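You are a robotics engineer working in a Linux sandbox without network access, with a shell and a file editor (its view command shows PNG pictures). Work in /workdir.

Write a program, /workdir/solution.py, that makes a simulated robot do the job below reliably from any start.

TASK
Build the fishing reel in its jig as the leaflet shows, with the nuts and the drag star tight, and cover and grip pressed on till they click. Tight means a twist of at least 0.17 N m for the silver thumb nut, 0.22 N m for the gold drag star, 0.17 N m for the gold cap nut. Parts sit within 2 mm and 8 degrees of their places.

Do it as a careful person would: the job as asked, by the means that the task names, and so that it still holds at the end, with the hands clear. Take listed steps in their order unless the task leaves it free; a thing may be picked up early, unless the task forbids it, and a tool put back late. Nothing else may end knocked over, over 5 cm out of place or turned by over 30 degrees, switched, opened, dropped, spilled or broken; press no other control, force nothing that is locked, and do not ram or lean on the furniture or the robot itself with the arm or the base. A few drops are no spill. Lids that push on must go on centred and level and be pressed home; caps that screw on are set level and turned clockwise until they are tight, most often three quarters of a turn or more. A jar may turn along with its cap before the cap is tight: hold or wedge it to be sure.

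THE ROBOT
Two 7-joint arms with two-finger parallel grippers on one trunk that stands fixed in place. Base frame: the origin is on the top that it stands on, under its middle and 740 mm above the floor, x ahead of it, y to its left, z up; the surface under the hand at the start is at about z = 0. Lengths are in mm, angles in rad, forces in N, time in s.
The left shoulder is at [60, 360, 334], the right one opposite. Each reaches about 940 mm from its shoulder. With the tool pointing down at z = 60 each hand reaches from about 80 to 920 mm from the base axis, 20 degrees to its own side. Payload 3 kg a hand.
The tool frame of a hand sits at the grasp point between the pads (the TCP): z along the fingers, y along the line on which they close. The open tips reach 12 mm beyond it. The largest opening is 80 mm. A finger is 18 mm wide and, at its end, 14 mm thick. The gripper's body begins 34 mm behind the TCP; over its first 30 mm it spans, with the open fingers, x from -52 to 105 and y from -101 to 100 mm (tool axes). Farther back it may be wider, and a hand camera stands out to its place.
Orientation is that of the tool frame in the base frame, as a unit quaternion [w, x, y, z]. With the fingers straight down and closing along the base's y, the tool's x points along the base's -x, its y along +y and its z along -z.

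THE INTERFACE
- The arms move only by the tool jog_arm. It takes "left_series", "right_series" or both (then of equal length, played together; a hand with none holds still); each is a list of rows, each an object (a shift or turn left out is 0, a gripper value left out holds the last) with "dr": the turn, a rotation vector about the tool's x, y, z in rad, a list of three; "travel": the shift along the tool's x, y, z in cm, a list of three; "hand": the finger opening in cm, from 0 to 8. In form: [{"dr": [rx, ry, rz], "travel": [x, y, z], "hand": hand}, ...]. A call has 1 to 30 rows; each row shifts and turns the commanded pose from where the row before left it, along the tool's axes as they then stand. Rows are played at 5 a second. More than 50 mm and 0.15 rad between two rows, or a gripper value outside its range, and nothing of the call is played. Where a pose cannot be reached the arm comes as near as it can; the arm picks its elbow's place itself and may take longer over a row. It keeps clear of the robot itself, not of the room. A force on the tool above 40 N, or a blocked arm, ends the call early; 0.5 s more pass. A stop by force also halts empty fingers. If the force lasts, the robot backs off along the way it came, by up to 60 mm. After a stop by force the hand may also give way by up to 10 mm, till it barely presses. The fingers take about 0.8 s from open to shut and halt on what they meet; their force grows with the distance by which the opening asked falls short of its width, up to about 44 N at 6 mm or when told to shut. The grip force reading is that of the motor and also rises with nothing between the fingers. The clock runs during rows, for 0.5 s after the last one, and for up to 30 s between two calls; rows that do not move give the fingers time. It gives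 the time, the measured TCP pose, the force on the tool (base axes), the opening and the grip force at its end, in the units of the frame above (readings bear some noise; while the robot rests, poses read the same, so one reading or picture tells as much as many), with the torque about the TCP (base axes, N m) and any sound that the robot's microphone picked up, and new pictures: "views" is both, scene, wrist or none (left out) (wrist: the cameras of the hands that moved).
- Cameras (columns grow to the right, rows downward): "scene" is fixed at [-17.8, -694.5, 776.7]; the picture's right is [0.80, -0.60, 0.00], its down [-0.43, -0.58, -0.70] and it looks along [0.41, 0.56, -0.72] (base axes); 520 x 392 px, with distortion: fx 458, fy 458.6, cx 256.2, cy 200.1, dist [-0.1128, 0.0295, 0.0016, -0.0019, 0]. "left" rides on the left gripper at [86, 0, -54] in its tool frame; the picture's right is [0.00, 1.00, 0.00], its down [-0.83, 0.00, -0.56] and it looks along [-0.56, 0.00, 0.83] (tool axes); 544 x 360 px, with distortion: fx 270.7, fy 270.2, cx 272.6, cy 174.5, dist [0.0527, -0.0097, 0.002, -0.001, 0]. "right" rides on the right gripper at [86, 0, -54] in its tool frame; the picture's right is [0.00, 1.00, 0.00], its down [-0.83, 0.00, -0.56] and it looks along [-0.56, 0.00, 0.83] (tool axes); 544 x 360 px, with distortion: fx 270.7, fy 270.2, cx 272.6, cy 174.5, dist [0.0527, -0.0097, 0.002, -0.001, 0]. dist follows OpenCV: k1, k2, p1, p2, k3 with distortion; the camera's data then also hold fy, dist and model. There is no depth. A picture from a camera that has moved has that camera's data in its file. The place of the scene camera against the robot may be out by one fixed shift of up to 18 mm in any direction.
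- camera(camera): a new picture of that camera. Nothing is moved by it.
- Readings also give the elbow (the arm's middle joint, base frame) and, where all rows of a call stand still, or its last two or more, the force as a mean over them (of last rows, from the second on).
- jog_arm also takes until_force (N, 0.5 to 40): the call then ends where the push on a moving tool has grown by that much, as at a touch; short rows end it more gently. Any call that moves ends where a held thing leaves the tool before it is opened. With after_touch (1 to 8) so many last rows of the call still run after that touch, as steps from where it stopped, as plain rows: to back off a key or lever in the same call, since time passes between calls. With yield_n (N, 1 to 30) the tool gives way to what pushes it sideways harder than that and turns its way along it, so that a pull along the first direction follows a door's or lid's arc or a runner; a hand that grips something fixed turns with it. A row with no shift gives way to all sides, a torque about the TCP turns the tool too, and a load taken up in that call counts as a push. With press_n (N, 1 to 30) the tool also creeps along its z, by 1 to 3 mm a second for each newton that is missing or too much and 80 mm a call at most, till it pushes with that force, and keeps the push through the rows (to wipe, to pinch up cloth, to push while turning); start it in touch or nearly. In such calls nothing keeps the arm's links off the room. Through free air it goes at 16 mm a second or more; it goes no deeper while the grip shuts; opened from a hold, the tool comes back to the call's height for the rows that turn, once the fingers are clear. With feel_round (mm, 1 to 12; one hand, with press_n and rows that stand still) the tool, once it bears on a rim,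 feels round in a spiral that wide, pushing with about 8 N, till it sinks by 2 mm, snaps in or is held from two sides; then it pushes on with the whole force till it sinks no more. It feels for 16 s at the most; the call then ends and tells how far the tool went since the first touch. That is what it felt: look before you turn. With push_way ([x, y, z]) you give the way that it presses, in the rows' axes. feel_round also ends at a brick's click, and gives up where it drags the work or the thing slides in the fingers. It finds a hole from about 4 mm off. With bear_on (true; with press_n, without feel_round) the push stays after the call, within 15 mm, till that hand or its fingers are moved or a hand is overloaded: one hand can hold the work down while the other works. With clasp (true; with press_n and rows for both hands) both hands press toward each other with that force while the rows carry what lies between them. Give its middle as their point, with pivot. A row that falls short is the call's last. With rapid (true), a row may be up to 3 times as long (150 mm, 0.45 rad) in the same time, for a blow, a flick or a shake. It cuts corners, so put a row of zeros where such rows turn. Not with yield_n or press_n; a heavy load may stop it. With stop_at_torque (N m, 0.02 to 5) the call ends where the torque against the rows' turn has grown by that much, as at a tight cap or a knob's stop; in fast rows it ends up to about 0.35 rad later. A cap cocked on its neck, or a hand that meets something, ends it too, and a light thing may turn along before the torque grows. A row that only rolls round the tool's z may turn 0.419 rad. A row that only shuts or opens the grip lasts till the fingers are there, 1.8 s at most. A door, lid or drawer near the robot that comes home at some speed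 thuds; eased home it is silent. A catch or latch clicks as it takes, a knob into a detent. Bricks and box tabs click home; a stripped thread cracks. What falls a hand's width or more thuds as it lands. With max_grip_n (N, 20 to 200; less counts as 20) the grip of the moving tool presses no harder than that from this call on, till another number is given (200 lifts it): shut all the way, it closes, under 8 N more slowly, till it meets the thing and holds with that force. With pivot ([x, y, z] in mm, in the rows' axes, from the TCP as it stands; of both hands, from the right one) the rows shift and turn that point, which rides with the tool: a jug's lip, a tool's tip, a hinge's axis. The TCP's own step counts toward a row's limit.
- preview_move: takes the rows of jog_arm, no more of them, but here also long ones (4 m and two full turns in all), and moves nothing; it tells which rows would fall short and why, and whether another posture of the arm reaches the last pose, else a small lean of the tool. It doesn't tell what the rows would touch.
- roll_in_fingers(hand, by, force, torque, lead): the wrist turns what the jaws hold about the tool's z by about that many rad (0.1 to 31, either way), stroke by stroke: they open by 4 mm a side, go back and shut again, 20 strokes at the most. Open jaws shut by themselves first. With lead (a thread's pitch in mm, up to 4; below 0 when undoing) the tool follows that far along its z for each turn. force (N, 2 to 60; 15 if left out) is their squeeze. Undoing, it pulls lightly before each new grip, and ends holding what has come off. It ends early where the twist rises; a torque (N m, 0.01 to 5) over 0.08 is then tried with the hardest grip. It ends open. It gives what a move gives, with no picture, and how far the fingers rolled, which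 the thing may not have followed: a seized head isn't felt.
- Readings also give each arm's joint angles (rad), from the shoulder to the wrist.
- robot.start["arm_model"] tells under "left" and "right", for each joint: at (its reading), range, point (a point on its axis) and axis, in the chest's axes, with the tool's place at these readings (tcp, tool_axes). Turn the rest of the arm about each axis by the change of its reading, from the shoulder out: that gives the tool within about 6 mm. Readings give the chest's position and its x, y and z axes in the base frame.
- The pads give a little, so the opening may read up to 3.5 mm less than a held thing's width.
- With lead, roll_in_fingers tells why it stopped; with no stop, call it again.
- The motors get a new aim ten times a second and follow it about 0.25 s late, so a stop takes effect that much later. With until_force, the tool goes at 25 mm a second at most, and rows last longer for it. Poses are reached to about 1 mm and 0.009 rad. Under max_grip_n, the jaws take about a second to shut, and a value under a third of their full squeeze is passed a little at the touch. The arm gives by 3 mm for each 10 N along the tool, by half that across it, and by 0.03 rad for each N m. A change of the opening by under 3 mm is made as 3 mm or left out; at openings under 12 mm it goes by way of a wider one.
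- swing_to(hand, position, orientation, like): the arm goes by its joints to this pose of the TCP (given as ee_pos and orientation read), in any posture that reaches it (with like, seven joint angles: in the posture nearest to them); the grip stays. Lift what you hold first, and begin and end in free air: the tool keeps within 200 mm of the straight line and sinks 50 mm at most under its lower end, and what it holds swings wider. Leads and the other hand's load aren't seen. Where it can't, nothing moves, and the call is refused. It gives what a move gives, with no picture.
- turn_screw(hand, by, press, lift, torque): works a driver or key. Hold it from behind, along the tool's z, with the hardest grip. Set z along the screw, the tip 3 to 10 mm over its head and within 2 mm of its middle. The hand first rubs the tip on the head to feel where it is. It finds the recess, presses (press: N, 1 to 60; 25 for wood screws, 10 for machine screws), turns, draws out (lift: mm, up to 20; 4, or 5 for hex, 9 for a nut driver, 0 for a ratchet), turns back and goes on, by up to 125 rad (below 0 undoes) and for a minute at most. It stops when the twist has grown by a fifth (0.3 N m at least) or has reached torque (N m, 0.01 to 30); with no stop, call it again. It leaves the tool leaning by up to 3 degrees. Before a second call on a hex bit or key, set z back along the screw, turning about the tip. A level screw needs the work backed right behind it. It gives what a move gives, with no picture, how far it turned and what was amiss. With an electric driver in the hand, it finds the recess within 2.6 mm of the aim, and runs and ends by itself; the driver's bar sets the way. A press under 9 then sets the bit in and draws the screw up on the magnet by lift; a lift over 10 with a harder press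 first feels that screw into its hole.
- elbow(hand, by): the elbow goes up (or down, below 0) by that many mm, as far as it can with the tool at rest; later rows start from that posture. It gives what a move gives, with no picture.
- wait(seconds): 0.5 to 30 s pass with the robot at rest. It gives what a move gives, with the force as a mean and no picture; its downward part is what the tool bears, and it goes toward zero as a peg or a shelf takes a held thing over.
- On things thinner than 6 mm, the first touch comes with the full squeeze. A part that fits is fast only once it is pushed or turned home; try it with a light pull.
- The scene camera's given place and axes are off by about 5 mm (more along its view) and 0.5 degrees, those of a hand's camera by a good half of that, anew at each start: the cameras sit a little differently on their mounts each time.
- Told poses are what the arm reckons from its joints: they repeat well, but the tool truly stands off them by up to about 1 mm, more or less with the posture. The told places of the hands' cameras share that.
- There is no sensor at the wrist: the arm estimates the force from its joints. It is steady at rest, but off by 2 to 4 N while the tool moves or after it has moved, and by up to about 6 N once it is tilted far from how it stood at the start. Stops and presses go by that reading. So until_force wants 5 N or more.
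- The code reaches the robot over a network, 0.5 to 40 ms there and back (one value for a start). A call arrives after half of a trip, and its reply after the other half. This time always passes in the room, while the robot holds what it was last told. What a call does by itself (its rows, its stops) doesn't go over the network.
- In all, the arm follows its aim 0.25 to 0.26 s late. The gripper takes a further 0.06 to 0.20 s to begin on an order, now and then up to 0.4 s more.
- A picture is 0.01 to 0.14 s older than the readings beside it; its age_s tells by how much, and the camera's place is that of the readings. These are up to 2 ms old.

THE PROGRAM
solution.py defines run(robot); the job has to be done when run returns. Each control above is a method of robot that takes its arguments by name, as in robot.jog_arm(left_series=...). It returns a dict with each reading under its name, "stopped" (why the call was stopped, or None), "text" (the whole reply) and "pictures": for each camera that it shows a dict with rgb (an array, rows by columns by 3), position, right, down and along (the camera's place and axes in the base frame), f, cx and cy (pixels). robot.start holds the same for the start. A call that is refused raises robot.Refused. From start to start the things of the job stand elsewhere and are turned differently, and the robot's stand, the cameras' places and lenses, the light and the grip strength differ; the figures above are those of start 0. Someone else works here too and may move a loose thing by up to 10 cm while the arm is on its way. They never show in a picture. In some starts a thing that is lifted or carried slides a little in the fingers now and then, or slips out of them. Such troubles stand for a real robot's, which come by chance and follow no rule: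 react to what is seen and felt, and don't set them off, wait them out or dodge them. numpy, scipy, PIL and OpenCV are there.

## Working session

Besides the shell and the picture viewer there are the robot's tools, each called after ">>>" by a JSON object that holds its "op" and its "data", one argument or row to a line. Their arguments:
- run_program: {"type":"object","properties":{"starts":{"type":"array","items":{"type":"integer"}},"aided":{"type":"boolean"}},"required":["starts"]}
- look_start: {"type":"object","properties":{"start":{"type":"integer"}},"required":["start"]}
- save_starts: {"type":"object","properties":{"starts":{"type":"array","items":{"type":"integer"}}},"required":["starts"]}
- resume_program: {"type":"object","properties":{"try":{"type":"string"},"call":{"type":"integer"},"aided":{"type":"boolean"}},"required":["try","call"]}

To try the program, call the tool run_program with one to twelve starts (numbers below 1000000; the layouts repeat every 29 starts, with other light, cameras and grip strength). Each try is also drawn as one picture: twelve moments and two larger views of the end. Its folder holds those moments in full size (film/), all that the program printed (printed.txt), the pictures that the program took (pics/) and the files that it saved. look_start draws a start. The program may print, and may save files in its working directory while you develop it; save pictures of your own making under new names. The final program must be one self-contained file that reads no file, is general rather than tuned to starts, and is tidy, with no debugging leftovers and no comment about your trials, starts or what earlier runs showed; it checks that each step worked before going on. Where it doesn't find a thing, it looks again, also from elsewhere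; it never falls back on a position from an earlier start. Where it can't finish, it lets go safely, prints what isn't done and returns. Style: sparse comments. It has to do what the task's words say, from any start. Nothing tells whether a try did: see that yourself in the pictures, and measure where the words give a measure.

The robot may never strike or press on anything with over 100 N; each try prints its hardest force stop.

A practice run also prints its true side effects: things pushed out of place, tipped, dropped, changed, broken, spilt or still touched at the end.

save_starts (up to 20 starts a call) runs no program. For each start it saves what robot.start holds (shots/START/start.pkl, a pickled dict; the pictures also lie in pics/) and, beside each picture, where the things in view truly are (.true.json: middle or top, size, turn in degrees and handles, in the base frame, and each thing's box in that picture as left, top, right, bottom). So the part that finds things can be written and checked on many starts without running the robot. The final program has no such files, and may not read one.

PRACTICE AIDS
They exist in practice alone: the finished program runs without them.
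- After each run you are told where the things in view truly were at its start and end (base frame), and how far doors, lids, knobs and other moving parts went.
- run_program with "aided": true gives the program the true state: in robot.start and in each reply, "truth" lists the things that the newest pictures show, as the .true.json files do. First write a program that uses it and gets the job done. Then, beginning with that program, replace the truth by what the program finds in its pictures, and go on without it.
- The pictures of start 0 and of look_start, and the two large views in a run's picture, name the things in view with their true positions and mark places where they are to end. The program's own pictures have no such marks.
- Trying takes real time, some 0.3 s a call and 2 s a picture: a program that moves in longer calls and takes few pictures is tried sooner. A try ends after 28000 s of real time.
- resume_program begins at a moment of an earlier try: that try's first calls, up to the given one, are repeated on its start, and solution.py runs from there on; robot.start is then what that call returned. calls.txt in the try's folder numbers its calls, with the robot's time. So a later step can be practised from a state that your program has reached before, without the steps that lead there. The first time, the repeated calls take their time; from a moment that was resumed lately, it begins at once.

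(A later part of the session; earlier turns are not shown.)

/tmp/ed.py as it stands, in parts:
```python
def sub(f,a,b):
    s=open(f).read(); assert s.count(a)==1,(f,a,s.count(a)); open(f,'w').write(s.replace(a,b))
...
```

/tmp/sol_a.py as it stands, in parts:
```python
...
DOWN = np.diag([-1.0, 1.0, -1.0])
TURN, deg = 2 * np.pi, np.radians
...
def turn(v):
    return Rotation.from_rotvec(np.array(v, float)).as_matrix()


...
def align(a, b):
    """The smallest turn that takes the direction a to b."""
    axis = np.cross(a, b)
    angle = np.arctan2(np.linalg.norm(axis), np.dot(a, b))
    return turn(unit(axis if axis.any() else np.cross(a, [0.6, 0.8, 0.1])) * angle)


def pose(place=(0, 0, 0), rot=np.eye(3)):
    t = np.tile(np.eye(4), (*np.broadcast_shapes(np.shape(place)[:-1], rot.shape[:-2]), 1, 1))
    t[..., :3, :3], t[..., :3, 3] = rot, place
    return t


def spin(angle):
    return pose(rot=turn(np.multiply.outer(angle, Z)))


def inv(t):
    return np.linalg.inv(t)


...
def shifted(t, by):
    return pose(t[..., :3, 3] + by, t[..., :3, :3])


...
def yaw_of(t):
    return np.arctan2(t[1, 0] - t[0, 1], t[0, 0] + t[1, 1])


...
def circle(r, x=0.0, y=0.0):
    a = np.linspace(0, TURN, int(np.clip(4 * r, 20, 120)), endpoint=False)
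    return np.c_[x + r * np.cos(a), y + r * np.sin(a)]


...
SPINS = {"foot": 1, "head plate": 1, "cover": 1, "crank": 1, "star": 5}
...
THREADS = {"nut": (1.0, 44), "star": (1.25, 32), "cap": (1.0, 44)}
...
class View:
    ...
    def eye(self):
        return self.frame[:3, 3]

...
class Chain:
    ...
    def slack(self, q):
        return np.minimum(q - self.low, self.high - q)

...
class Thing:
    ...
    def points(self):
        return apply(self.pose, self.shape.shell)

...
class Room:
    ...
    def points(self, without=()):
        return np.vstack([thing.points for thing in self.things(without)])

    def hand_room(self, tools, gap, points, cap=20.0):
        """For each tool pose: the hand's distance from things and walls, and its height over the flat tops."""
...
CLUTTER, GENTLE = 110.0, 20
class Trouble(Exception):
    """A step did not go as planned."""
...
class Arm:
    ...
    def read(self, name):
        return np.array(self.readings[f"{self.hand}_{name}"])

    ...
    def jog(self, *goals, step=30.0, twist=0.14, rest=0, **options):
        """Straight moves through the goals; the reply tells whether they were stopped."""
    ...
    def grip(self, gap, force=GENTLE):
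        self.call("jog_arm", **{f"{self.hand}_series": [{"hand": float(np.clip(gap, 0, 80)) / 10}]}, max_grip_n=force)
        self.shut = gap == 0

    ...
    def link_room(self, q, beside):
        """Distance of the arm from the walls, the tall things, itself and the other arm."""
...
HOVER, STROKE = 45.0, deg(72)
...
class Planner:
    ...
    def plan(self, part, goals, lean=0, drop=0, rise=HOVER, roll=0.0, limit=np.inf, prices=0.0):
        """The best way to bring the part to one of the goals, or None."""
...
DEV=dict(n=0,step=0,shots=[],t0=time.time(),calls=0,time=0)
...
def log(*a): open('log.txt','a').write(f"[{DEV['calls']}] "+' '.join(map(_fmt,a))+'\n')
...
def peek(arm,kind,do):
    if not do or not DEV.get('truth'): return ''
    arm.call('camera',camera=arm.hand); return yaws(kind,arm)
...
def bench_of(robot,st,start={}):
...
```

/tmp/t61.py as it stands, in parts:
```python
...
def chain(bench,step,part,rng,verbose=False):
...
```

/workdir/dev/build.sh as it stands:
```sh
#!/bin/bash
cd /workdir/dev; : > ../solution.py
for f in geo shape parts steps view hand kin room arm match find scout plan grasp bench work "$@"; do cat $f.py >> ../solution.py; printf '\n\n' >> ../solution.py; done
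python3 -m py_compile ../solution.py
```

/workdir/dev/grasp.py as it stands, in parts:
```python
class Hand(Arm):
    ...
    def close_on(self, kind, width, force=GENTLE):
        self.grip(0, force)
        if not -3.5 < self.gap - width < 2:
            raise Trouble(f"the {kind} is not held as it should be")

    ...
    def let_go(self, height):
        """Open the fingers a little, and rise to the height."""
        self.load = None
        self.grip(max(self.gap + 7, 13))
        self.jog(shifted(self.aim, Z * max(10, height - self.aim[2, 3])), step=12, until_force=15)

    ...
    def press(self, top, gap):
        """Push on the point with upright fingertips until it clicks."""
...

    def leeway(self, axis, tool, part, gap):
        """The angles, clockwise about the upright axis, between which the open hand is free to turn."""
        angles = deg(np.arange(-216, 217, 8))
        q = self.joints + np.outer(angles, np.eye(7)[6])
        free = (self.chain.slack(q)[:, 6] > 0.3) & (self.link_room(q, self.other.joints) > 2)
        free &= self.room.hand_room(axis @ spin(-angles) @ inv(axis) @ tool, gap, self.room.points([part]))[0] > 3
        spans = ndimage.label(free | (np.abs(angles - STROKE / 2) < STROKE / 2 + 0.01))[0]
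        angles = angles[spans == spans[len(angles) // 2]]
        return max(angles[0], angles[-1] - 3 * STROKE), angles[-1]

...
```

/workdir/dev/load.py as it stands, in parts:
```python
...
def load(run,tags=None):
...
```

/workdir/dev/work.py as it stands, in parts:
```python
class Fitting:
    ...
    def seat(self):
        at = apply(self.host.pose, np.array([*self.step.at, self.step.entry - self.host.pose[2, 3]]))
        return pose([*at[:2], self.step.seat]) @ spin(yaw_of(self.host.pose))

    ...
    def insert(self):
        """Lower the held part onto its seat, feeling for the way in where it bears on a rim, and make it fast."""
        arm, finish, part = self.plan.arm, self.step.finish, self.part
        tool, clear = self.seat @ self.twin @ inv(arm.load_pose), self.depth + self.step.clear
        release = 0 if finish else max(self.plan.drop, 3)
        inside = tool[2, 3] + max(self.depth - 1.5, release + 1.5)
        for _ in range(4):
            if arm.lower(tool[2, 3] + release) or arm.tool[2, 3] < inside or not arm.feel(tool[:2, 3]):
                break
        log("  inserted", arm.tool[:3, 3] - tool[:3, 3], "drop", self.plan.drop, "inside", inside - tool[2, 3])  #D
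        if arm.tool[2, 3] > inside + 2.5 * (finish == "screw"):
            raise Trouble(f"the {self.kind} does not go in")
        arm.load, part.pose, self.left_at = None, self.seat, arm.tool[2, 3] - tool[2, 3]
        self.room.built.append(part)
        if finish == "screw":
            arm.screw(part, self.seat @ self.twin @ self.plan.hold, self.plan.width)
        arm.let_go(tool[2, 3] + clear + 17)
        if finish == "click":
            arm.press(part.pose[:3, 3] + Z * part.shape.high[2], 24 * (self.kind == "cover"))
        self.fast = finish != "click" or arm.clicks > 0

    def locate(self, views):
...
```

```bash
cd /workdir; for r in 027_start{0,5,8,9,11,14} 028_start{29,34,37,38,43}; do awk -v r=$r '/== STEP/{k=$5} / check /{if(k=="nut"||k=="star"||k=="cap"||k=="cover"||k=="grip"||k=="crank") print r,k,$0}' runs/$r/log.txt | cut -c1-170; done; cat /tmp/t72.out | awk '/FAIL|NOWAY/'
```

```text
027_start0 nut [571]   check (0.26 3.90 5.94 7.63) (0.82 0.37 0.25 0.20) 0 (-0.28 0.62 0.26) true <-0.2 -0.8 0.0 y11.0 t0>
027_start0 nut [807]   check (0.09 4.35 6.00 7.96) (0.73 0.28 0.22 0.24) 0 (0.24 0.16 0.09) true <0.6 0.1 0.2 y136.0 t0>
027_start9 nut [537]   check (0.25 4.26 6.02 9.08) (0.81 0.34 0.22 0.26) 0 (-0.06 0.51 0.25) true <-0.2 0.3 0.1 y121.0 t0>
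027_start9 nut [742]   check (0.33 4.42 6.16 9.18) (0.80 0.31 0.24 0.26) 0 (-0.13 0.11 0.33) true <0.5 0.3 -0.0 y-69.0 t0>
027_start9 cover [1055]   check (-0.10 4.08 5.86 7.47) (0.78 0.45 0.40 0.38) 0 (-0.17 -0.36 -0.10) true <0.4 -0.3 -0.1 y-91.0 t0>
027_start9 star [1167]   check (0.26 4.14 6.12 7.67) (0.66 0.45 0.34 0.29) 0 (-0.19 -0.34 0.26) true -
027_start9 star [1191]   check (0.06 4.32 5.78 7.50) (0.56 0.49 0.41 0.32) 0 (-0.29 -0.41 0.06) true -
027_start9 star [1225]   check (0.32 3.79 6.08 7.66) (0.69 0.47 0.32 0.33) 0 (-0.28 0.03 0.32) true -
027_start9 star [1249]   check (0.38 4.14 5.90 7.65) (0.66 0.47 0.37 0.29) 0 (-0.26 -0.57 0.38) true -
027_start9 star [1278]   check (0.35 4.18 5.81 7.70) (0.63 0.46 0.36 0.28) 0 (-0.19 -0.51 0.35) true -
027_start9 star [1308]   check (0.34 3.87 6.41 7.63) (0.68 0.47 0.33 0.33) 0 (-0.11 0.01 0.34) true -
027_start14 nut [739]   check (0.34 3.18 5.77 7.79) (0.82 0.46 0.28 0.26) 0 (0.79 0.20 0.34) true <-0.2 0.0 -0.0 y-136.0 t0>
027_start14 nut [792]   check (-0.16 4.28 7.90 6.39) (0.81 0.25 0.22 0.20) 0 (0.56 0.18 -0.16) true <0.7 -0.0 0.5 y-137.0 t0>
027_start14 nut [1091]   check (0.05 3.07 4.39 6.05 8.96) (0.76 0.30 0.24 0.17 0.28) 0 (-0.03 0.22 0.05) true <0.5 0.5 0.3 y-105.0 t0>
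027_start14 nut [1213]   check (0.21 3.02 4.39 5.91 9.09) (0.79 0.31 0.25 0.18 0.27) 0 (0.06 0.08 0.21) true <0.7 0.3 0.1 y-108.0 t0>
027_start14 nut [1304]   check (0.11 3.03 4.36 7.97 6.02) (0.83 0.30 0.24 0.24 0.15) 0 (0.21 0.03 0.11) true <0.8 0.0 0.2 y-110.0 t0>
028_start29 nut [661]   check (0.18 3.86 6.00 7.63) (0.82 0.36 0.26 0.25) 0 (0.36 0.89 0.18) true <-0.7 1.0 0.1 y-89.0 t0>
028_start29 nut [894]   check (-0.01 4.39 6.22 9.09) (0.92 0.28 0.21 0.28) 0 (0.28 0.17 -0.01) true <0.1 -0.1 0.3 y-76.0 t0>
028_start29 cover [1191]   check (-0.13 4.26 5.85 7.45) (0.76 0.41 0.38 0.32) 0 (-0.25 0.03 -0.13) true <-0.7 1.0 -0.1 y-91.0 t0>
028_start29 star [1366]   check (0.09 4.17 3.27 5.18 6.85) (0.38 0.77 0.73 0.68 0.46) 1 (-0.23 -0.15 4.17) true <-1.8 -2.2 -1.0 y-62.0 t0>
028_start29 star [1394]   check (0.70 4.06 5.53 7.59) (0.65 0.68 0.55 0.42) 0 (0.29 -0.19 0.70) true <-2.7 -3.9 1.4 y-100.0 t0>
028_start29 star [1476]   check (0.55 3.81 6.17 7.57) (0.73 0.47 0.34 0.33) 0 (-0.38 -0.29 0.55) true <-1.8 -3.9 -0.3 y-92.0 t0>
028_start29 star [1510]   check (0.48 3.93 6.06 7.93) (0.72 0.42 0.34 0.32) 0 (-0.34 -0.21 0.48) true <-4.0 -1.4 -0.3 y-170.0 t0>
028_start29 crank [1549]   check (0.48 3.18 4.09 5.19 7.08) (0.42 0.41 0.38 0.36 0.30) 0 (-0.11 -0.16 0.48) true <1.3 1.3 -2.6 y-92.0 t11>
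028_start29 cap [1863]   check (0.17 3.98 6.21 7.62) (0.83 0.41 0.26 0.25) 0 (-0.42 -0.30 0.17) true -
028_start29 grip [1941]   check (-0.07 4.43 5.96 7.68) (0.65 0.28 0.27 0.22) 0 (-0.00 0.04 -0.07) true -
028_start34 nut [624]   check (0.10 4.51 6.22 7.43) (0.80 0.28 0.27 0.26) 0 (-0.67 0.84 0.10) true <-0.6 0.2 0.2 y-140.0 t0>
028_start34 nut [939]   check (-0.04 4.38 6.13 9.09) (0.84 0.30 0.21 0.29) 0 (0.25 0.03 -0.04) true <0.4 0.4 0.3 y46.0 t0>
028_start34 cover [1471]   check (0.33 4.11 5.80 7.39) (0.80 0.47 0.47 0.44) 0 (0.04 0.17 0.33) true <-0.3 0.5 -0.5 y-93.0 t0>
028_start34 star [1512]   check (0.09 8.58 7.78 7.02 9.48) (0.37 0.78 0.76 0.65 0.63) 1 (-0.10 -0.19 8.58) true -
028_start34 star [1543]   check (0.05 7.68 8.56 6.57 9.41) (0.37 0.76 0.76 0.62 0.65) 1 (-0.03 -0.18 7.68) true -
028_start34 star [1568]   check (0.03 3.03 7.48 6.07 4.45) (-0.03 -0.03 -0.04 -0.06 -0.06) 0 (0.04 -0.10 0.03) true -
028_start34 star [1572]   check (-0.07 4.58 3.00 5.90 7.36) (-0.02 -0.02 -0.03 -0.03 -0.05) 0 (0.06 -0.05 -0.07) true -
028_start37 nut [608]   check (0.35 3.81 6.06 7.69) (0.88 0.42 0.27 0.26) 0 (0.10 0.67 0.35) true <0.1 -0.7 -0.0 y-4.0 t0>
028_start37 nut [846]   check (0.30 4.12 6.04 9.30) (0.83 0.33 0.22 0.26) 0 (0.32 -0.29 0.30) true <0.4 0.2 0.0 y170.0 t0>
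028_start37 cover [1176]   check (0.18 4.24 5.81 7.38) (0.83 0.43 0.44 0.40) 0 (-0.13 0.11 0.18) true <-0.3 -0.7 -0.4 y-93.0 t0>
028_start37 star [1220]   check (-0.20 7.61 8.25 6.72 4.96) (0.33 0.73 0.71 0.67 0.48) 1 (-0.24 -0.13 7.61) true -
028_start37 star [1258]   check (0.54 4.33 3.38 5.04 6.87) (0.45 0.76 0.73 0.70 0.45) 1 (-0.25 -0.07 4.33) true -
028_start37 star [1304]   check (0.43 3.84 6.39 7.79) (0.74 0.41 0.33 0.29) 0 (-0.36 0.14 0.43) true -
028_start37 crank [1400]   check (0.78 4.63 5.81 7.37) (0.41 0.38 0.34 0.31) 0 (-0.21 -0.25 0.78) true <2.6 0.2 -1.6 y-91.0 t14>
028_start37 cap [1564]   check (0.43 3.80 6.03 7.77) (0.82 0.41 0.26 0.21) 0 (-0.38 -0.10 0.43) true -
028_start37 grip [1712]   check (0.16 4.37 5.95 9.10) (0.82 0.31 0.25 0.24) 0 (0.68 0.14 0.16) true -
028_start38 nut [539]   check (0.29 4.36 6.15 7.56) (0.86 0.26 0.21 0.24) 0 (-0.60 0.89 0.29) true <-0.5 0.3 0.0 y78.0 t0>
028_start38 nut [803]   check (1.27 3.80 5.97 7.56) (0.66 0.49 0.31 0.23) 0 (0.23 -0.10 1.27) true <0.9 0.0 0.0 y66.0 t0>
028_start38 cover [1075]   check (0.33 4.06 5.77 7.44) (0.75 0.46 0.44 0.41) 0 (-0.33 -0.16 0.33) true <0.4 0.5 -0.5 y-92.0 t0>
028_start38 star [1192]   check (0.52 3.57 6.31 7.70) (0.72 0.53 0.33 0.35) 0 (-0.22 0.01 0.52) true <0.3 0.6 -0.4 y6.0 t0>
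028_start38 crank [1277]   check (-0.07 4.46 6.18 7.65) (0.30 0.30 0.28 0.26) 0 (0.23 -0.06 -0.07) true <1.7 -1.8 -1.3 y-95.0 t14>
028_start38 crank [1281]   check (0.13 4.62 5.99 7.34) (0.37 0.39 0.37 0.36) 0 (-0.21 -0.20 0.13) true <2.1 -2.0 -1.4 y-95.0 t14>
028_start38 cap [1457]   check (0.26 3.96 6.07 7.59) (0.76 0.45 0.28 0.24) 0 (-0.45 -0.30 0.26) true -
028_start38 grip [1537]   check (0.31 4.36 5.94 7.52) (0.76 0.35 0.32 0.27) 0 (0.49 -0.27 0.31) true -
028_start43 nut [526]   check (0.06 3.97 5.90 7.53) (0.84 0.34 0.25 0.25) 0 (0.77 0.19 0.06) true <-0.1 -0.1 0.2 y-107.0 t0>
028_start43 nut [723]   check (0.06 4.36 5.95 8.97) (0.84 0.23 0.16 0.28) 0 (-0.14 0.10 0.06) true <0.2 -0.8 0.2 y-62.0 t0>
6 start29 spool (579,340) y4 direct c0.2 left NOWAY cpu1
27 start43 head plate (554,402) y130 direct c0.0 left NOWAY cpu1
28 start45 head plate (90,582) y-32 direct c4.0 left NOWAY cpu7
42 start29 gear (101,494) y-80 FAIL cpu15
44 start38 gear (550,274) y17 direct c3.1 left NOWAY cpu12
56 start38 cover (59,550) y-69 FAIL cpu9
93 start43 cover (579,620) y13 FAIL cpu54
95 start37 cover (94,500) y12 FAIL cpu9
99 start43 crank (553,-164) y-115 direct c3.2 right NOWAY cpu13
```

```bash
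cd /workdir; ls shots | tr '\n' ' '; ls shots/3 shots/3/pics; cat > /tmp/t73.py <<'E'
import json,glob,numpy as np,collections
P=collections.defaultdict(dict)
for s in range(19):
    seen=[]
    for f in glob.glob(f'/workdir/shots/{s}/pics/*.true.json'):
        d=json.load(open(f)); d=d if isinstance(d,list) else d.get('things') or d.get('truth')
        for t in d:
            c=t.get('centre') or t.get('middle')
            if c and not any(n==t['name'] and np.allclose(c,x,atol=3) for n,x in seen): seen.append((t['name'],c))
    P[s]=seen
import cv2
im=np.full((1400,800,3),255,np.uint8)
px=lambda x,y:(int(x+80),int(750-y))
for y in (360,-360):
    for r in (88,250): cv2.circle(im,px(60,y),r,(0,0,0),1)
names=sorted({n for s in P for n,_ in P[s]}); print(names)
for s in P:
    for n,c in P[s]:
        k=names.index(n); col=tuple(int(v) for v in np.random.default_rng(k).integers(0,200,3))
        cv2.putText(im,n.split()[-1][:3]+str(s),px(c[0]-10,c[1]-3),0,0.35,col,1)
cv2.imwrite('/tmp/m.png',im)
for s in P: print(s,len(P[s]),[(n.split()[-1],int(c[0]),int(c[1]),int(min(np.hypot(c[0]-60,abs(c[1])-360),999))) for n,c in P[s] if np.hypot(c[0]-60,abs(c[1])-360)<215])
E
python3 /tmp/t73.py
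```

```text
0 1 10 11 12 13 14 15 16 17 18 2 3 4 5 6 7 8 9 shots/3:
pics
start.pkl

shots/3/pics:
000_left.json
000_left.png
000_left.true.json
000_right.json
000_right.png
000_right.true.json
000_scene.json
000_scene.png
000_scene.true.json
['black drag washer', 'black gear cover', 'brass main gear', 'brass spool bush', 'crank arm', 'flanged drag sleeve', 'frame pillar', 'gold cap nut', 'gold drag star', 'green braid spool', 'leaflet', 'parts board', 'reel foot', 'reel head plate', 'silver thumb nut', 'steel drag washer', 'steel pinion']
0 16 [('foot', 232, 447, 192), ('nut', 221, 289, 175), ('nut', 233, -307, 180)]
1 10 [('cover', 249, -367, 189)]
2 16 [('bush', 233, 311, 179), ('sleeve', 185, -312, 133)]
3 16 []
4 16 [('spool', 244, 456, 207), ('plate', 155, 230, 161), ('nut', 232, 368, 172), ('cover', 169, -262, 146)]
5 16 [('bush', 195, 231, 186)]
6 16 [('pillar', 249, 349, 189), ('pillar', 243, 295, 194), ('gear', 202, -301, 153), ('nut', 190, 278, 153)]
7 16 [('sleeve', 182, -382, 123)]
8 16 [('bush', 230, 252, 201), ('sleeve', 214, -389, 156), ('nut', 223, 400, 167)]
9 16 [('spool', 207, 366, 147)]
10 16 [('bush', 190, 226, 186), ('spool', 190, 443, 154), ('gear', 150, -178, 203)]
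11 16 [('nut', 194, 380, 135)]
12 16 [('foot', 165, 238, 160), ('pinion', 142, -249, 138), ('sleeve', 218, -243, 196), ('nut', 228, 247, 202)]
13 16 [('foot', 117, 208, 162), ('pillar', 239, 364, 179), ('pillar', 239, 309, 186), ('gear', 267, -380, 207)]
14 16 [('spool', 184, 504, 190), ('foot', 117, 181, 187), ('pillar', 268, 357, 208), ('pillar', 265, 302, 213), ('gear', 54, -234, 126)]
15 16 [('pillar', 228, 271, 190), ('sleeve', 237, -357, 177)]
16 16 [('nut', 184, 270, 153)]
17 16 [('sleeve', 236, -402, 180), ('arm', 258, -308, 204)]
18 16 [('spool', 200, 437, 159), ('sleeve', 188, -292, 144), ('nut', 223, 245, 199)]
```

View /tmp/m.png

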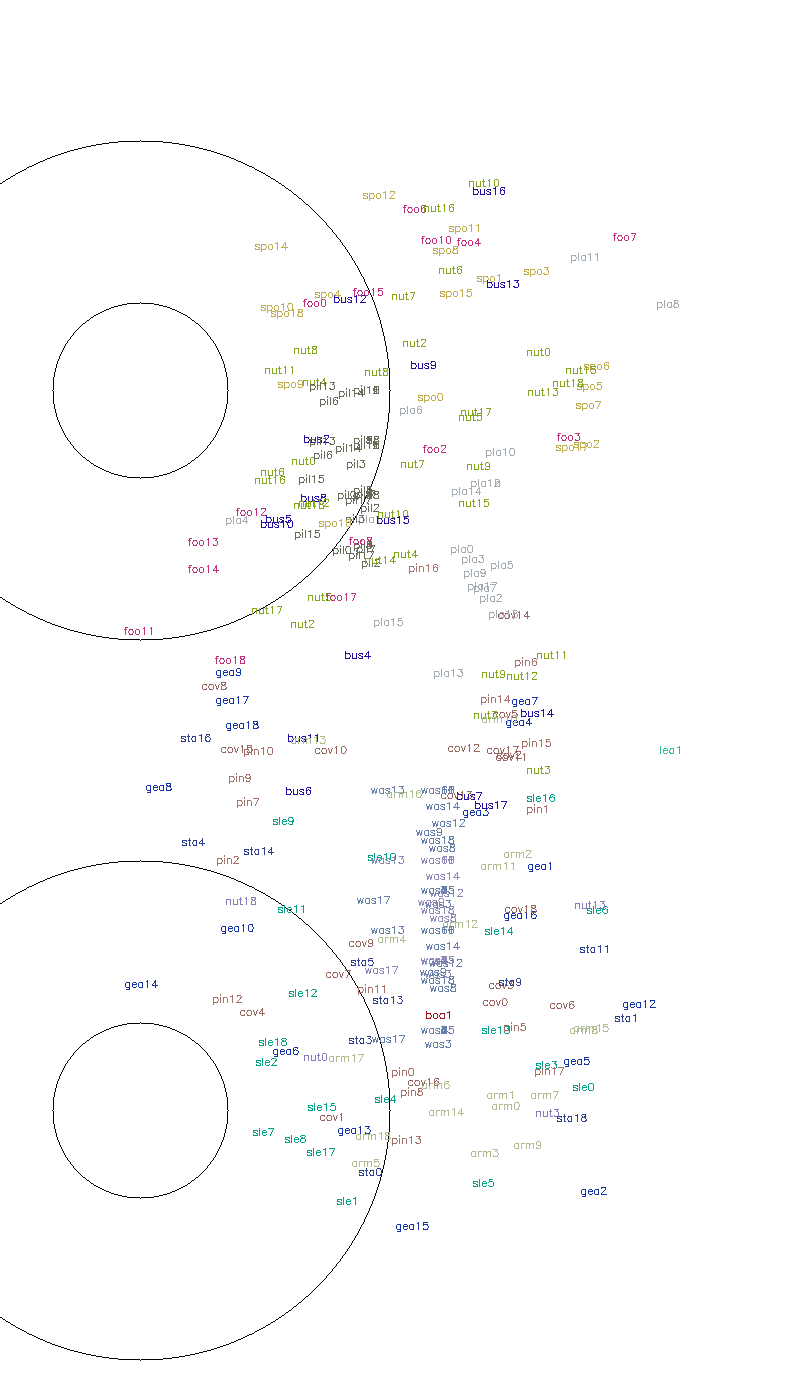

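```bash
cd /workdir/dev; cat /tmp/ed.py; cat > /tmp/e1.py <<'E'
exec(open('/tmp/ed.py').read())
s=open('grasp.py').read(); i=s.index('    def leeway(')
s=s[:i]+'''    def leeway(self, part, hold, gap):
        """The angles, clockwise round the part, between which the open hand is free to turn."""
        angles = deg(np.arange(-216, 217, 8))
        q = self.joints - np.outer(angles, np.eye(7)[6])
        free = (self.chain.slack(q)[:, 6] > 0.45) & (self.link_room(q, self.other.joints) > 2)
        free &= self.room.hand_room(part.pose @ spin(-angles) @ hold, gap, self.room.points([part]))[0] > 3
        spans = ndimage.label(free | (np.abs(angles - STROKE / 2) < STROKE / 2 + 0.01))[0]
        angles = angles[spans == spans[len(angles) // 2]]
        return max(angles[0], angles[-1] - 3 * STROKE), angles[-1]

    def roll(self, part, hold, start, end, pace, **options):
        """Turn round the part from one (angle, height) to another; returns where it ended, and whether by a stop."""
        angles, heights = np.linspace(start, end, int(abs(end[0] - start[0]) / pace) + 2)[1:].T
        arc = shifted(part.pose @ spin(-angles) @ hold, Z * heights[:, None])
        pivot = (inv(hold)[:3, 3] * [1, 1, 0]).tolist()
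        stopped = bool(self.jog(*arc, twist=0.45, pivot=pivot, rapid=pace > 0.15, **options)["stopped"])
        return np.array([end[0] + yaw_of(arc[-1] @ inv(self.tool)), end[1]]), stopped

    def wrench(self, part, hold, start, end):
        """Turn a star in short pushes; it is tight when its arms begin to roll out from between the pads."""
        gap, stages = self.gap, np.linspace(start, end, int((end[0] - start[0]) / 0.145) + 2)
        for last, stage in zip(stages, stages[1:]):
            at = self.roll(part, hold, last, stage, 0.15)[0]
            log("    push", np.degrees(at[0]), self.gap, self.read("finger_force"), self.read("torque")[2])  #D
            if self.gap < gap - 1.1:
                return at, True
        return at, False

    def grip_anew(self, part, hold, start, end, width, force):
        """Open, turn back and grip again. A sideways push while it grips shows where the thread's axis really is."""
        pushes = self.read("contact_force")
        self.grip(width + 8)
        pushes -= self.read("contact_force")
        part.pose = shifted(part.pose, pushes * GIVE)
        if self.roll(part, hold, start, end, 0.42)[1] or self.link_room(self.joints, self.other.joints)[0] < -15:
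            raise Trouble(f"the hand cannot turn round the {part.kind}")
        self.aim, idle = shifted(self.aim, (self.tool - self.aim)[:3, 3] / 2), self.read("contact_force")
        self.close_on(part.kind, width, force)
        part.pose = shifted(part.pose, (self.read("contact_force") - idle) * GIVE)
        DEV["side"] = pushes[:2], (self.read("contact_force") - idle)[:2]  #D

    def screw(self, part, hold, width):
        """Run the part down its thread in quick strokes, then tighten it till the pads slip. Returns whether that was felt."""
        (pitch, force), (low, high) = THREADS[part.kind], self.leeway(part, hold, width + 8)
        lead, at = pitch / TURN, np.array([0, (self.tool - part.pose @ hold)[2, 3]])
        needed, turned, stops = TURN * (6 if at[1] > 4.5 * pitch else at[1] / pitch - 0.7), 0.0, 0
        log("  screw", np.degrees([low, high]), at[1], self.joints); first = part.pose  #D
        while turned < needed + TURN * (3 if stops < 5 else 0.4):
            easy = max(needed - 0.3 * TURN - turned, 0)
            start = np.array([low + ((turned - low + 0.05) % STROKE - 0.1) * (part.kind in SPINS), lead * max(needed - turned, 0)])
            end = start + max(min(high - start[0], easy if easy > 0.1 else STROKE), 0.3) * np.array([1, -lead - 0.2])
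            self.grip_anew(part, hold, at, start, width, GENTLE if easy > 0.1 else force)
            if easy > 0.1:
                at, stopped = self.roll(part, hold, start, end, 0.42)
            elif part.kind in SPINS:
                at, stopped = self.wrench(part, hold, start, end)
                if stopped:
                    log("   tight at", (turned + at[0] - start[0]) / TURN, peek(self, part.kind, True))  #D
                    return True
            else:
                at, stopped = self.roll(part, hold, start, end, 0.13, **({"stop_at_torque": 0.28} if stops < 3 else {}))
                stops += stopped or stops >= 3
            turned += max(at[0] - start[0], 0.02)
            log("   stroke", np.degrees(start[0]), np.degrees(at[0] - start[0]), stopped, turned / TURN, self.gap, self.read("finger_force"), DEV["side"], (part.pose - first)[:2, 3], self.read("torque")[2], (self.tool - part.pose @ hold)[2, 3], peek(self, part.kind, easy <= 0.1 or turned < 5))  #D
        return stops >= 3
'''
open('grasp.py','w').write('''# How far the hand moves with a sideways push on a thread, in mm for each newton.
GIVE = np.array([0.1, 0.1, 0])


'''+s)
sub('work.py','''        arm.load, part.pose, self.left_at = None, self.seat, arm.tool[2, 3] - tool[2, 3]
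        self.room.built.append(part)
        if finish == "screw":
            arm.screw(part, self.seat @ self.twin @ self.plan.hold, self.plan.width)
        arm.let_go(tool[2, 3] + clear + 17)
        if finish == "click":
            arm.press(part.pose[:3, 3] + Z * part.shape.high[2], 24 * (self.kind == "cover"))
        self.fast = finish != "click" or arm.clicks > 0
''','''        *aside, self.left_at = (arm.tool - tool)[:3, 3]
        arm.load, part.pose, self.fast = None, shifted(self.seat @ self.twin, np.array([*aside, 0])), False
        self.room.built.append(part)
        self.fast = arm.screw(part, self.plan.hold, self.plan.width) if finish == "screw" else not finish
        arm.let_go(tool[2, 3] + clear + 17)
        if finish == "click":
            arm.press(self.seat[:3, 3] + Z * part.shape.high[2], 24 * (self.kind == "cover"))
            self.fast = arm.clicks > 0
''')
E
python3 /tmp/e1.py; cat > exp.py <<'E'
def run(robot):
    st=pickle.load(open('/workdir/runs/028_start38/state_0540.pkl','rb'))
    bench = bench_of(robot,st,{k:v for k,v in robot.start.items() if k!='pictures'})
    arm = bench.arms[0]
    arm.aim = shifted(arm.tool, -Z * 2.4)
    tool = pose(arm.tool[:3, 3], align(arm.tool[:3, 2], -Z) @ arm.tool[:3, :3])
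    DEV['truth'] = [dict(name='')]
    hold = pose(Z*16.5, DOWN)
    P = tool @ inv(hold); P[2,3]=101.7; P[:2,3]-=(1.6,1.0)
    part = Thing('nut', P); bench.room.built.append(part)
    log(arm.screw(part, hold, 25))
E
./build.sh devlib exp
```

```text
def sub(f,a,b):
    s=open(f).read(); assert s.count(a)==1,(f,a,s.count(a)); open(f,'w').write(s.replace(a,b))
def between(f,a,b,new):
    s=open(f).read(); i=s.index(a); j=s.index(b,i) if b else len(s); open(f,'w').write(s[:i]+new+s[j:])
```

>>> {"op": "resume_program", "data": {
  "try": "028_start38",
  "call": 573,
  "aided": true
}}

```text
start 38: the program ran to its end; ended at 1049 s after 129 calls; force stops 0; side effects: boat nut0 is still touched; picture: runs/031_start38/film.png
truly, at the start (base frame, mm): brass spool bush middle [340.0, 385.0, 18.0], turned -21.0 degrees; green braid spool middle [207.0, 366.0, 46.0], turned 134.0 degrees; frame pillar middle [283.0, 310.0, 42.0], turned -90.0 degrees; frame pillar middle [283.0, 255.0, 42.0], turned -90.0 degrees; reel head plate middle [393.0, 177.0, 48.0], turned 104.0 degrees; brass main gear middle [145.0, 78.0, 5.0], turned 13.0 degrees; black drag washer middle [345.0, -81.0, 19.0], turned -88.0 degrees; steel drag washer middle [347.0, -151.0, 20.0], turned -88.0 degrees; black drag washer middle [349.0, -221.0, 19.0], turned -88.0 degrees; flanged drag sleeve middle [202.0, -71.0, 9.0], turned -109.0 degrees; crank arm middle [444.0, -395.0, 9.0], turned 134.0 degrees; silver thumb nut middle [411.0, 76.0, 7.0], turned 148.0 degrees; silver thumb nut middle [396.0, 284.0, 17.0], turned -157.0 degrees; black gear cover middle [278.0, -193.0, 23.0], turned 96.0 degrees; gold drag star middle [428.0, -232.0, 16.0], turned -41.0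 degrees; gold cap nut middle [284.0, -356.0, 17.0], turned -138.0 degrees
truly, at the end (base frame, mm): green braid spool middle [285.0, 51.0, 70.0], turned 167.0 degrees; reel foot middle [329.0, 49.0, 60.0], turned 87.0 degrees; frame pillar middle [267.0, 11.0, 60.0], turned -119.0 degrees; reel head plate middle [285.0, 51.0, 129.0], turned -93.0 degrees; steel pinion middle [158.0, -28.0, 6.0], turned -97.0 degrees; brass main gear middle [145.0, 78.0, 5.0], turned 13.0 degrees; black drag washer middle [345.0, -81.0, 19.0], turned -88.0 degrees; steel drag washer middle [347.0, -151.0, 20.0], turned -88.0 degrees; black drag washer middle [349.0, -221.0, 19.0], turned -88.0 degrees; flanged drag sleeve middle [202.0, -71.0, 9.0], turned -109.0 degrees; crank arm middle [444.0, -395.0, 9.0], turned 134.0 degrees; silver thumb nut middle [268.0, 11.0, 109.0], turned -70.0 degrees; silver thumb nut middle [272.0, 93.0, 109.0], turned 77.0 degrees; black gear cover middle [278.0, -193.0, 23.0], turned 96.0 degrees; gold drag star middle [428.0, -232.0, 16.0], turned -41.0 degrees; gold cap nut middle [284.0, -356.0, 17.0], turned -138.0 degrees
```

```bash
cd /workdir; cut -c1-200 runs/031_start38/log.txt; tail -1 runs/031_start38/trace.txt | cut -c1-200
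```

```text
[0]   screw (0.00 88.00) 6.20 (0.98 0.01 0.05 2.71 -0.01 0.41 0.43)
[5]    stroke 0.00 87.35 False 0.24 24.10 21.50 ((-0.90 2.10) (2.10 5.10)) (0.12 0.72) 0.05 5.80 (((267.00 10.00 115.00) -133.00 0))
[10]    stroke 0.00 87.45 False 0.49 24.20 16.90 ((6.80 5.10) (-0.10 0.10)) (0.79 1.24) 0.04 5.50 (((268.00 10.00 114.00) 139.00 0))
[15]    stroke 0.00 87.96 False 0.73 24.40 17.50 ((5.30 3.50) (0.20 0.30)) (1.34 1.62) -0.12 5.30 (((268.00 10.00 114.00) 51.00 0))
[19]    stroke 0.00 88.02 False 0.97 24.40 17.00 ((3.60 1.00) (0.60 -0.80)) (1.76 1.64) -0.01 5.10 
[23]    stroke 0.00 87.86 False 1.22 24.40 17.60 ((4.50 -2.50) (0.30 -3.40)) (2.24 1.05) 0.01 5.10 
[27]    stroke 0.00 87.86 False 1.46 24.40 17.70 ((0.10 -0.30) (-1.00 -3.50)) (2.15 0.67) -0.09 4.90 
[31]    stroke 0.00 87.86 False 1.71 24.40 17.50 ((-0.10 -0.10) (0.30 0.00)) (2.17 0.66) -0.14 4.70 
[35]    stroke 0.00 87.60 False 1.95 24.40 17.00 ((-0.10 -0.20) (0.30 -0.50)) (2.19 0.59) -0.02 4.40 
[39]    stroke 0.00 87.86 False 2.19 24.20 21.00 ((0.00 -0.10) (0.70 0.60)) (2.26 0.64) -0.15 4.20 
[43]    stroke 0.00 87.96 False 2.44 24.20 17.40 ((3.70 1.60) (-0.80 -0.20)) (2.55 0.78) -0.12 4.00 
[47]    stroke 0.00 88.12 False 2.68 24.10 17.60 ((0.00 0.20) (-0.40 -0.80)) (2.51 0.72) -0.07 3.90 
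[51]    stroke 0.00 88.12 False 2.93 24.10 17.60 ((-0.90 1.30) (-0.50 -0.50)) (2.37 0.80) -0.11 3.60 
[55]    stroke 0.00 87.86 False 3.17 23.90 17.80 ((-0.60 1.10) (-0.30 -0.10)) (2.28 0.90) -0.04 3.10 
[59]    stroke 0.00 87.70 False 3.42 23.90 18.10 ((0.10 -0.70) (0.50 -0.60)) (2.34 0.77) -0.04 2.90 
[63]    stroke 0.00 87.86 False 3.66 23.70 21.20 ((-0.40 0.40) (1.10 -0.90)) (2.41 0.72) -0.07 2.70 
[67]    stroke 0.00 88.22 False 3.90 23.90 17.10 ((-2.10 1.00) (0.00 -0.40)) (2.20 0.78) 0.03 2.40 
[71]    stroke 0.00 87.86 False 4.15 23.90 17.30 ((-0.10 -3.20) (0.20 0.60)) (2.21 0.52) -0.02 2.10 
[75]    stroke 0.00 88.12 False 4.39 24.10 17.70 ((3.10 0.70) (-0.30 1.90)) (2.49 0.78) 0.06 1.90 
[79]    stroke 0.00 87.86 False 4.64 23.90 17.50 ((-0.50 0.20) (0.10 -0.30)) (2.45 0.77) -0.11 1.70 
[83]    stroke 0.00 87.96 False 4.88 23.90 17.00 ((0.00 0.10) (0.30 0.30)) (2.48 0.81) -0.15 1.40 
[87]    stroke 0.00 88.02 False 5.13 23.90 17.10 ((0.50 1.90) (-0.10 0.10)) (2.52 1.01) -0.13 0.90 
[91]    stroke 0.00 88.02 False 5.37 23.90 17.50 ((0.00 0.40) (0.00 0.00)) (2.52 1.05) -0.02 0.80 
[95]    stroke 0.00 87.96 False 5.62 24.10 17.20 ((-0.30 -0.10) (-0.10 -0.40)) (2.48 1.00) -0.07 0.60 
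[99]    stroke 0.00 30.59 False 5.70 24.10 17.10 ((-0.10 -0.10) (-2.90 -0.90)) (2.18 0.90) 0.10 0.60 
[104]    stroke 0.00 71.67 False 5.90 23.90 35.90 ((-0.10 -0.30) (-0.20 -0.30)) (2.15 0.84) -0.17 0.40 (((268.00 11.00 109.00) -14.00 0))
[109]    stroke 0.00 65.38 True 6.08 23.90 35.90 ((-0.10 0.00) (0.40 -0.30)) (2.18 0.81) -0.02 0.50 (((268.00 11.00 109.00) -65.00 0))
[114]    stroke 0.00 1.67 True 6.09 23.70 35.90 ((0.10 0.00) (-0.80 -0.20)) (2.11 0.79) -0.20 0.30 (((268.00 11.00 109.00) -66.00 0))
[119]    stroke 0.00 3.26 True 6.09 23.70 36.20 ((0.90 -0.90) (0.30 -0.70)) (2.23 0.63) -0.17 0.20 (((268.00 10.00 109.00) -66.00 0))
[124]    stroke 0.00 71.35 False 6.29 23.90 35.50 ((1.20 -0.70) (-0.20 0.60)) (2.33 0.62) 0.21 -0.10 (((268.00 11.00 109.00) -69.00 0))
[129]    stroke 0.00 71.67 False 6.49 23.90 36.30 ((0.00 0.40) (-0.40 -0.70)) (2.29 0.59) 0.09 0.00 (((268.00 11.00 109.00) -70.00 0))
[129] True
128 1049.0 left jog_arm {'left_series': 10, 'pivot': '(-0.00 0.00 0.00)', 'rapid': 'False'} -> (267.40 10.60 118.20) q (0.50 0.04 0.53 2.71 -0.06 0.40 -0.79) F (1.40 -0.90 1.90) gap 23.9 {'head pan, t
```

```bash
cd /workdir; for r in 028_start{29,34,37,38,43}; do echo == $r; grep "TROUBLE\|!! FORCE" runs/$r/log.txt | cut -c1-110 | uniq -c -f1 | head -24; grep -c refused runs/$r/trace.txt; done; grep -h "refused" runs/028_start*/trace.txt | sed 's/.*refused: //' | sed 's/[0-9.]\+/N/g' | sort | uniq -c
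```

```text
== 028_start29
      1 [244] TROUBLE the foot slipped out
      1 [913] TROUBLE the pinion seems to have been moved
      1 [1355] TROUBLE the star is not held as it should be
      1 [1386] !! FORCE 1386 left swing_to stopped (left hand): the force on the tool passed its limit at 43 N (the re
      1 [1386] TROUBLE the left arm was stopped: stopped (left hand): the force on the tool passed its limit at 43 N (
      1 [1469] TROUBLE swing_to was refused: it found no way there; nothing moved
      1 [1634] TROUBLE the cap slipped out
3
== 028_start34
      2 [100] TROUBLE the pillar was moved
      2 [120] TROUBLE the right arm did not get through: stopped in row 2 (right hand): the force on the tool changed 
      1 [192] TROUBLE the spool seems to have been moved
      1 [255] TROUBLE the left arm has no free way
      2 [638] TROUBLE the nut seems to have been moved
      1 [958] TROUBLE the pinion seems to have been moved
      1 [1503] TROUBLE the star is not held as it should be
      1 [1535] !! FORCE 1535 left swing_to stopped (left hand): the force on the tool passed its limit at 40 N (the re
      1 [1535] TROUBLE the left arm was stopped: stopped (left hand): the force on the tool passed its limit at 40 N (
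      1 [1559] !! FORCE 1559 left swing_to stopped (left hand): the force on the tool passed its limit at 50 N (the re
      1 [1559] TROUBLE the left arm was stopped: stopped (left hand): the force on the tool passed its limit at 50 N (
2
== 028_start37
      1 [865] TROUBLE the pinion seems to have been moved
      1 [1212] !! FORCE 1212 left swing_to stopped (left hand): the force on the tool passed its limit at 48 N (the re
      1 [1212] TROUBLE the left arm was stopped: stopped (left hand): the force on the tool passed its limit at 48 N (
      1 [1251] TROUBLE swing_to was refused: it found no way there; nothing moved
      1 [1358] TROUBLE the crank does not go in
      6 [1575] TROUBLE the left arm did not get through: out of reach
10
== 028_start38
      1 [179] TROUBLE the left arm has no free way
      1 [207] TROUBLE the left arm did not get through: out of reach
      2 [1201] TROUBLE the crank cannot be taken hold of
      2 [1472] TROUBLE the left arm did not get through: out of reach
7
== 028_start43
      2 [770] TROUBLE the left arm did not get through: out of reach
      1 [811] TROUBLE the left arm has no free way
      1 [830] !! FORCE 830 left swing_to stopped (left hand): the arm was blocked (forearm on something outside); the 
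      2 [834] TROUBLE the left arm did not get through: out of reach
      1 [867] TROUBLE the left arm has no free way
      1 [889] TROUBLE the left arm did not get through: out of reach
      1 [903] TROUBLE the left arm has no free way
      1 [924] TROUBLE the left arm did not get through: out of reach
      1 [948] TROUBLE the right arm did not get through: out of reach
      1 [970] TROUBLE the left arm did not get through: out of reach
      1 [990] TROUBLE the right arm did not get through: out of reach
     24 [1215] TROUBLE the cover cannot be taken hold of
14
     36 it found no way there; nothing moved
```

```bash
cd /workdir; grep -h -A1 "refused" runs/028_start43/trace.txt | cut -c1-290 | head -40
```

```text
  refused left swing_to (154.06 -215.03 71.71) like (0.96 0.56 0.34 2.28 -0.50 -0.01 -1.93) from (0.80 0.64 0.47 2.27 -1.24 -0.20 -2.82) swing_to was refused: it found no way there; nothing moved
766 1093.7 left jog_arm {'left_series': 15} -> (129.90 -217.50 75.60) q (0.92 0.58 0.38 2.29 -0.69 -0.08 -2.25) F (0.20 -3.50 -0.80) gap 48.0  
--
  refused left swing_to (56.65 -231.32 62.09) like (1.52 0.54 0.02 2.13 1.93 0.49 0.64) from (1.44 0.40 0.06 2.25 1.85 0.49 0.68) swing_to was refused: it found no way there; nothing moved
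770 1101.3 left jog_arm {'left_series': 5} -> (63.40 -222.70 74.20) q (1.46 0.50 0.07 2.16 1.90 0.47 0.64) F (2.80 -3.10 -1.00) gap 48.0  
--
  refused left swing_to (82.24 -195.56 71.00) like (1.17 0.48 0.33 2.23 1.12 0.39 0.32) from (1.46 0.50 0.07 2.16 1.90 0.47 0.64) swing_to was refused: it found no way there; nothing moved
773 1107.2 left jog_arm {'left_series': 10} -> (72.60 -207.30 69.60) q (2.01 0.55 -0.54 2.20 1.73 0.74 0.53) F (2.40 -4.80 -2.60) gap 48.0  
  refused left swing_to (73.26 -207.78 119.91) like (1.99 0.41 -0.52 2.24 1.58 0.68 0.64) from (2.01 0.55 -0.54 2.20 1.73 0.74 0.53) swing_to was refused: it found no way there; nothing moved
774 1108.0 left jog_arm {'left_series': 5} -> (72.70 -207.30 69.70) q (2.01 0.55 -0.54 2.20 1.73 0.74 0.53) F (2.30 -4.80 -2.70) gap 48.0  
--
  refused left swing_to (54.16 -234.39 62.07) like (0.44 1.04 1.04 2.13 -1.99 0.60 1.30) from (0.34 0.99 1.00 2.12 -1.91 0.48 1.14) swing_to was refused: it found no way there; nothing moved
852 1239.3 left jog_arm {'left_series': 5} -> (94.60 -235.00 67.00) q (0.39 1.01 1.01 2.12 -1.95 0.53 1.22) F (0.40 -3.20 -1.50) gap 48.0 {'stops so far': 1} 
--
  refused left swing_to (129.68 -258.87 72.06) like (0.79 0.71 0.60 2.18 -0.14 -0.03 -0.70) from (0.64 0.59 0.73 2.29 -0.07 0.02 -0.76) swing_to was refused: it found no way there; nothing moved
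887 1303.8 left jog_arm {'left_series': 5} -> (133.00 -254.10 84.20) q (0.76 0.68 0.63 2.21 -0.09 -0.01 -0.74) F (-0.60 -2.90 -3.70) gap 48.0 {'stops so far': 1} 
--
  refused left swing_to (54.68 -233.87 62.06) like (0.99 0.66 0.53 2.29 -0.05 -0.16 -0.64) from (0.67 0.57 0.73 2.24 -0.07 0.08 -0.73) swing_to was refused: it found no way there; nothing moved
889 1305.7 left jog_arm {'left_series': 5} -> (103.80 -249.80 107.10) q (0.79 0.60 0.65 2.26 -0.07 -0.01 -0.68) F (1.70 -1.40 -1.40) gap 48.0 {'stops so far': 1} 
--
  refused left swing_to (129.44 -234.32 72.04) like (0.31 1.06 1.12 2.15 -1.98 0.78 1.49) from (0.24 0.90 1.19 2.26 -1.88 0.73 1.50) swing_to was refused: it found no way there; nothing moved
923 1369.3 left jog_arm {'left_series': 5} -> (128.80 -232.20 78.20) q (0.34 0.99 1.09 2.15 -1.95 0.72 1.51) F (0.20 -2.30 0.00) gap 48.0 {'stops so far': 1} 
  refused left swing_to (54.44 -234.32 62.04) like (0.44 1.11 1.14 2.16 -2.02 0.89 1.61) from (0.34 0.99 1.09 2.15 -1.95 0.72 1.51) swing_to was refused: it found no way there; nothing moved
924 1370.3 left jog_arm {'left_series': 5} -> (107.40 -231.90 79.60) q (0.37 0.99 1.10 2.17 -1.95 0.75 1.55) F (-0.60 -3.60 -1.00) gap 48.0 {'stops so far': 1} 
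--
  refused right swing_to (54.12 -231.20 62.05) like (-0.25 1.11 1.27 2.90 -1.08 1.52 0.86) from (-0.25 0.82 1.32 2.76 -0.92 1.43 0.55) swing_to was refused: it found no way there; nothing moved
946 1412.0 right jog_arm {'right_series': 5} -> (54.00 -231.30 62.40) q (0.03 0.38 1.31 2.98 -0.53 0.98 0.42) F (2.00 2.20 -3.20) gap 47.7 {'stops so far': 1} 
--
  refused left swing_to (128.51 -258.40 122.07) like (1.03 0.49 0.46 2.15 0.75 0.18 -1.44) from (0.80 0.24 0.60 2.33 0.78 0.31 -1.48) swing_to was refused: it found no way there; nothing moved
967 1448.7 left jog_arm {'left_series': 5} -> (128.30 -258.10 122.10) q (0.89 0.53 0.59 2.18 0.56 0.14 -1.31) F (0.50 -2.20 -0.50) gap 48.0 {'stops so far': 1} 
  refused left swing_to (128.51 -258.40 72.07) like (0.98 0.64 0.52 2.12 0.74 0.08 -1.50) from (0.89 0.53 0.59 2.18 0.56 0.14 -1.31) swing_to was refused: it found no way there; nothing moved
968 1450.1 left jog_arm {'left_series': 5} -> (129.00 -259.60 89.10) q (0.89 0.62 0.59 2.15 0.55 0.08 -1.33) F (2.50 -1.80 0.60) gap 48.0 {'stops so far': 1} 
--
  refused left swing_to (53.51 -233.40 62.07) like (1.00 0.66 0.65 2.22 0.80 -0.09 -1.48) from (0.90 0.48 0.57 2.18 0.59 0.18 -1.31) swing_to was refused: it found no way there; nothing moved
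970 1451.8 left jog_arm {'left_series': 5} -> (118.10 -258.60 128.40) q (0.92 0.51 0.58 2.18 0.59 0.14 -1.31) F (1.50 -2.00 -2.40) gap 48.0 {'stops so far': 1} 
--
  refused right swing_to (54.55 -233.84 62.10) like (-0.64 -0.37 2.15 2.89 -2.52 -0.36 -1.01) from (-0.80 -0.46 1.95 2.82 -2.49 -0.43 -1.38) swing_to was refused: it found no way there; nothing moved
990 1493.7 right jog_arm {'right_series': 5} -> (91.50 -218.10 66.20) q (-0.67 -0.45 1.98 2.87 -2.42 -0.41 -1.30) F (2.70 2.00 -3.10) gap 47.7 {'stops so far': 1} 
```

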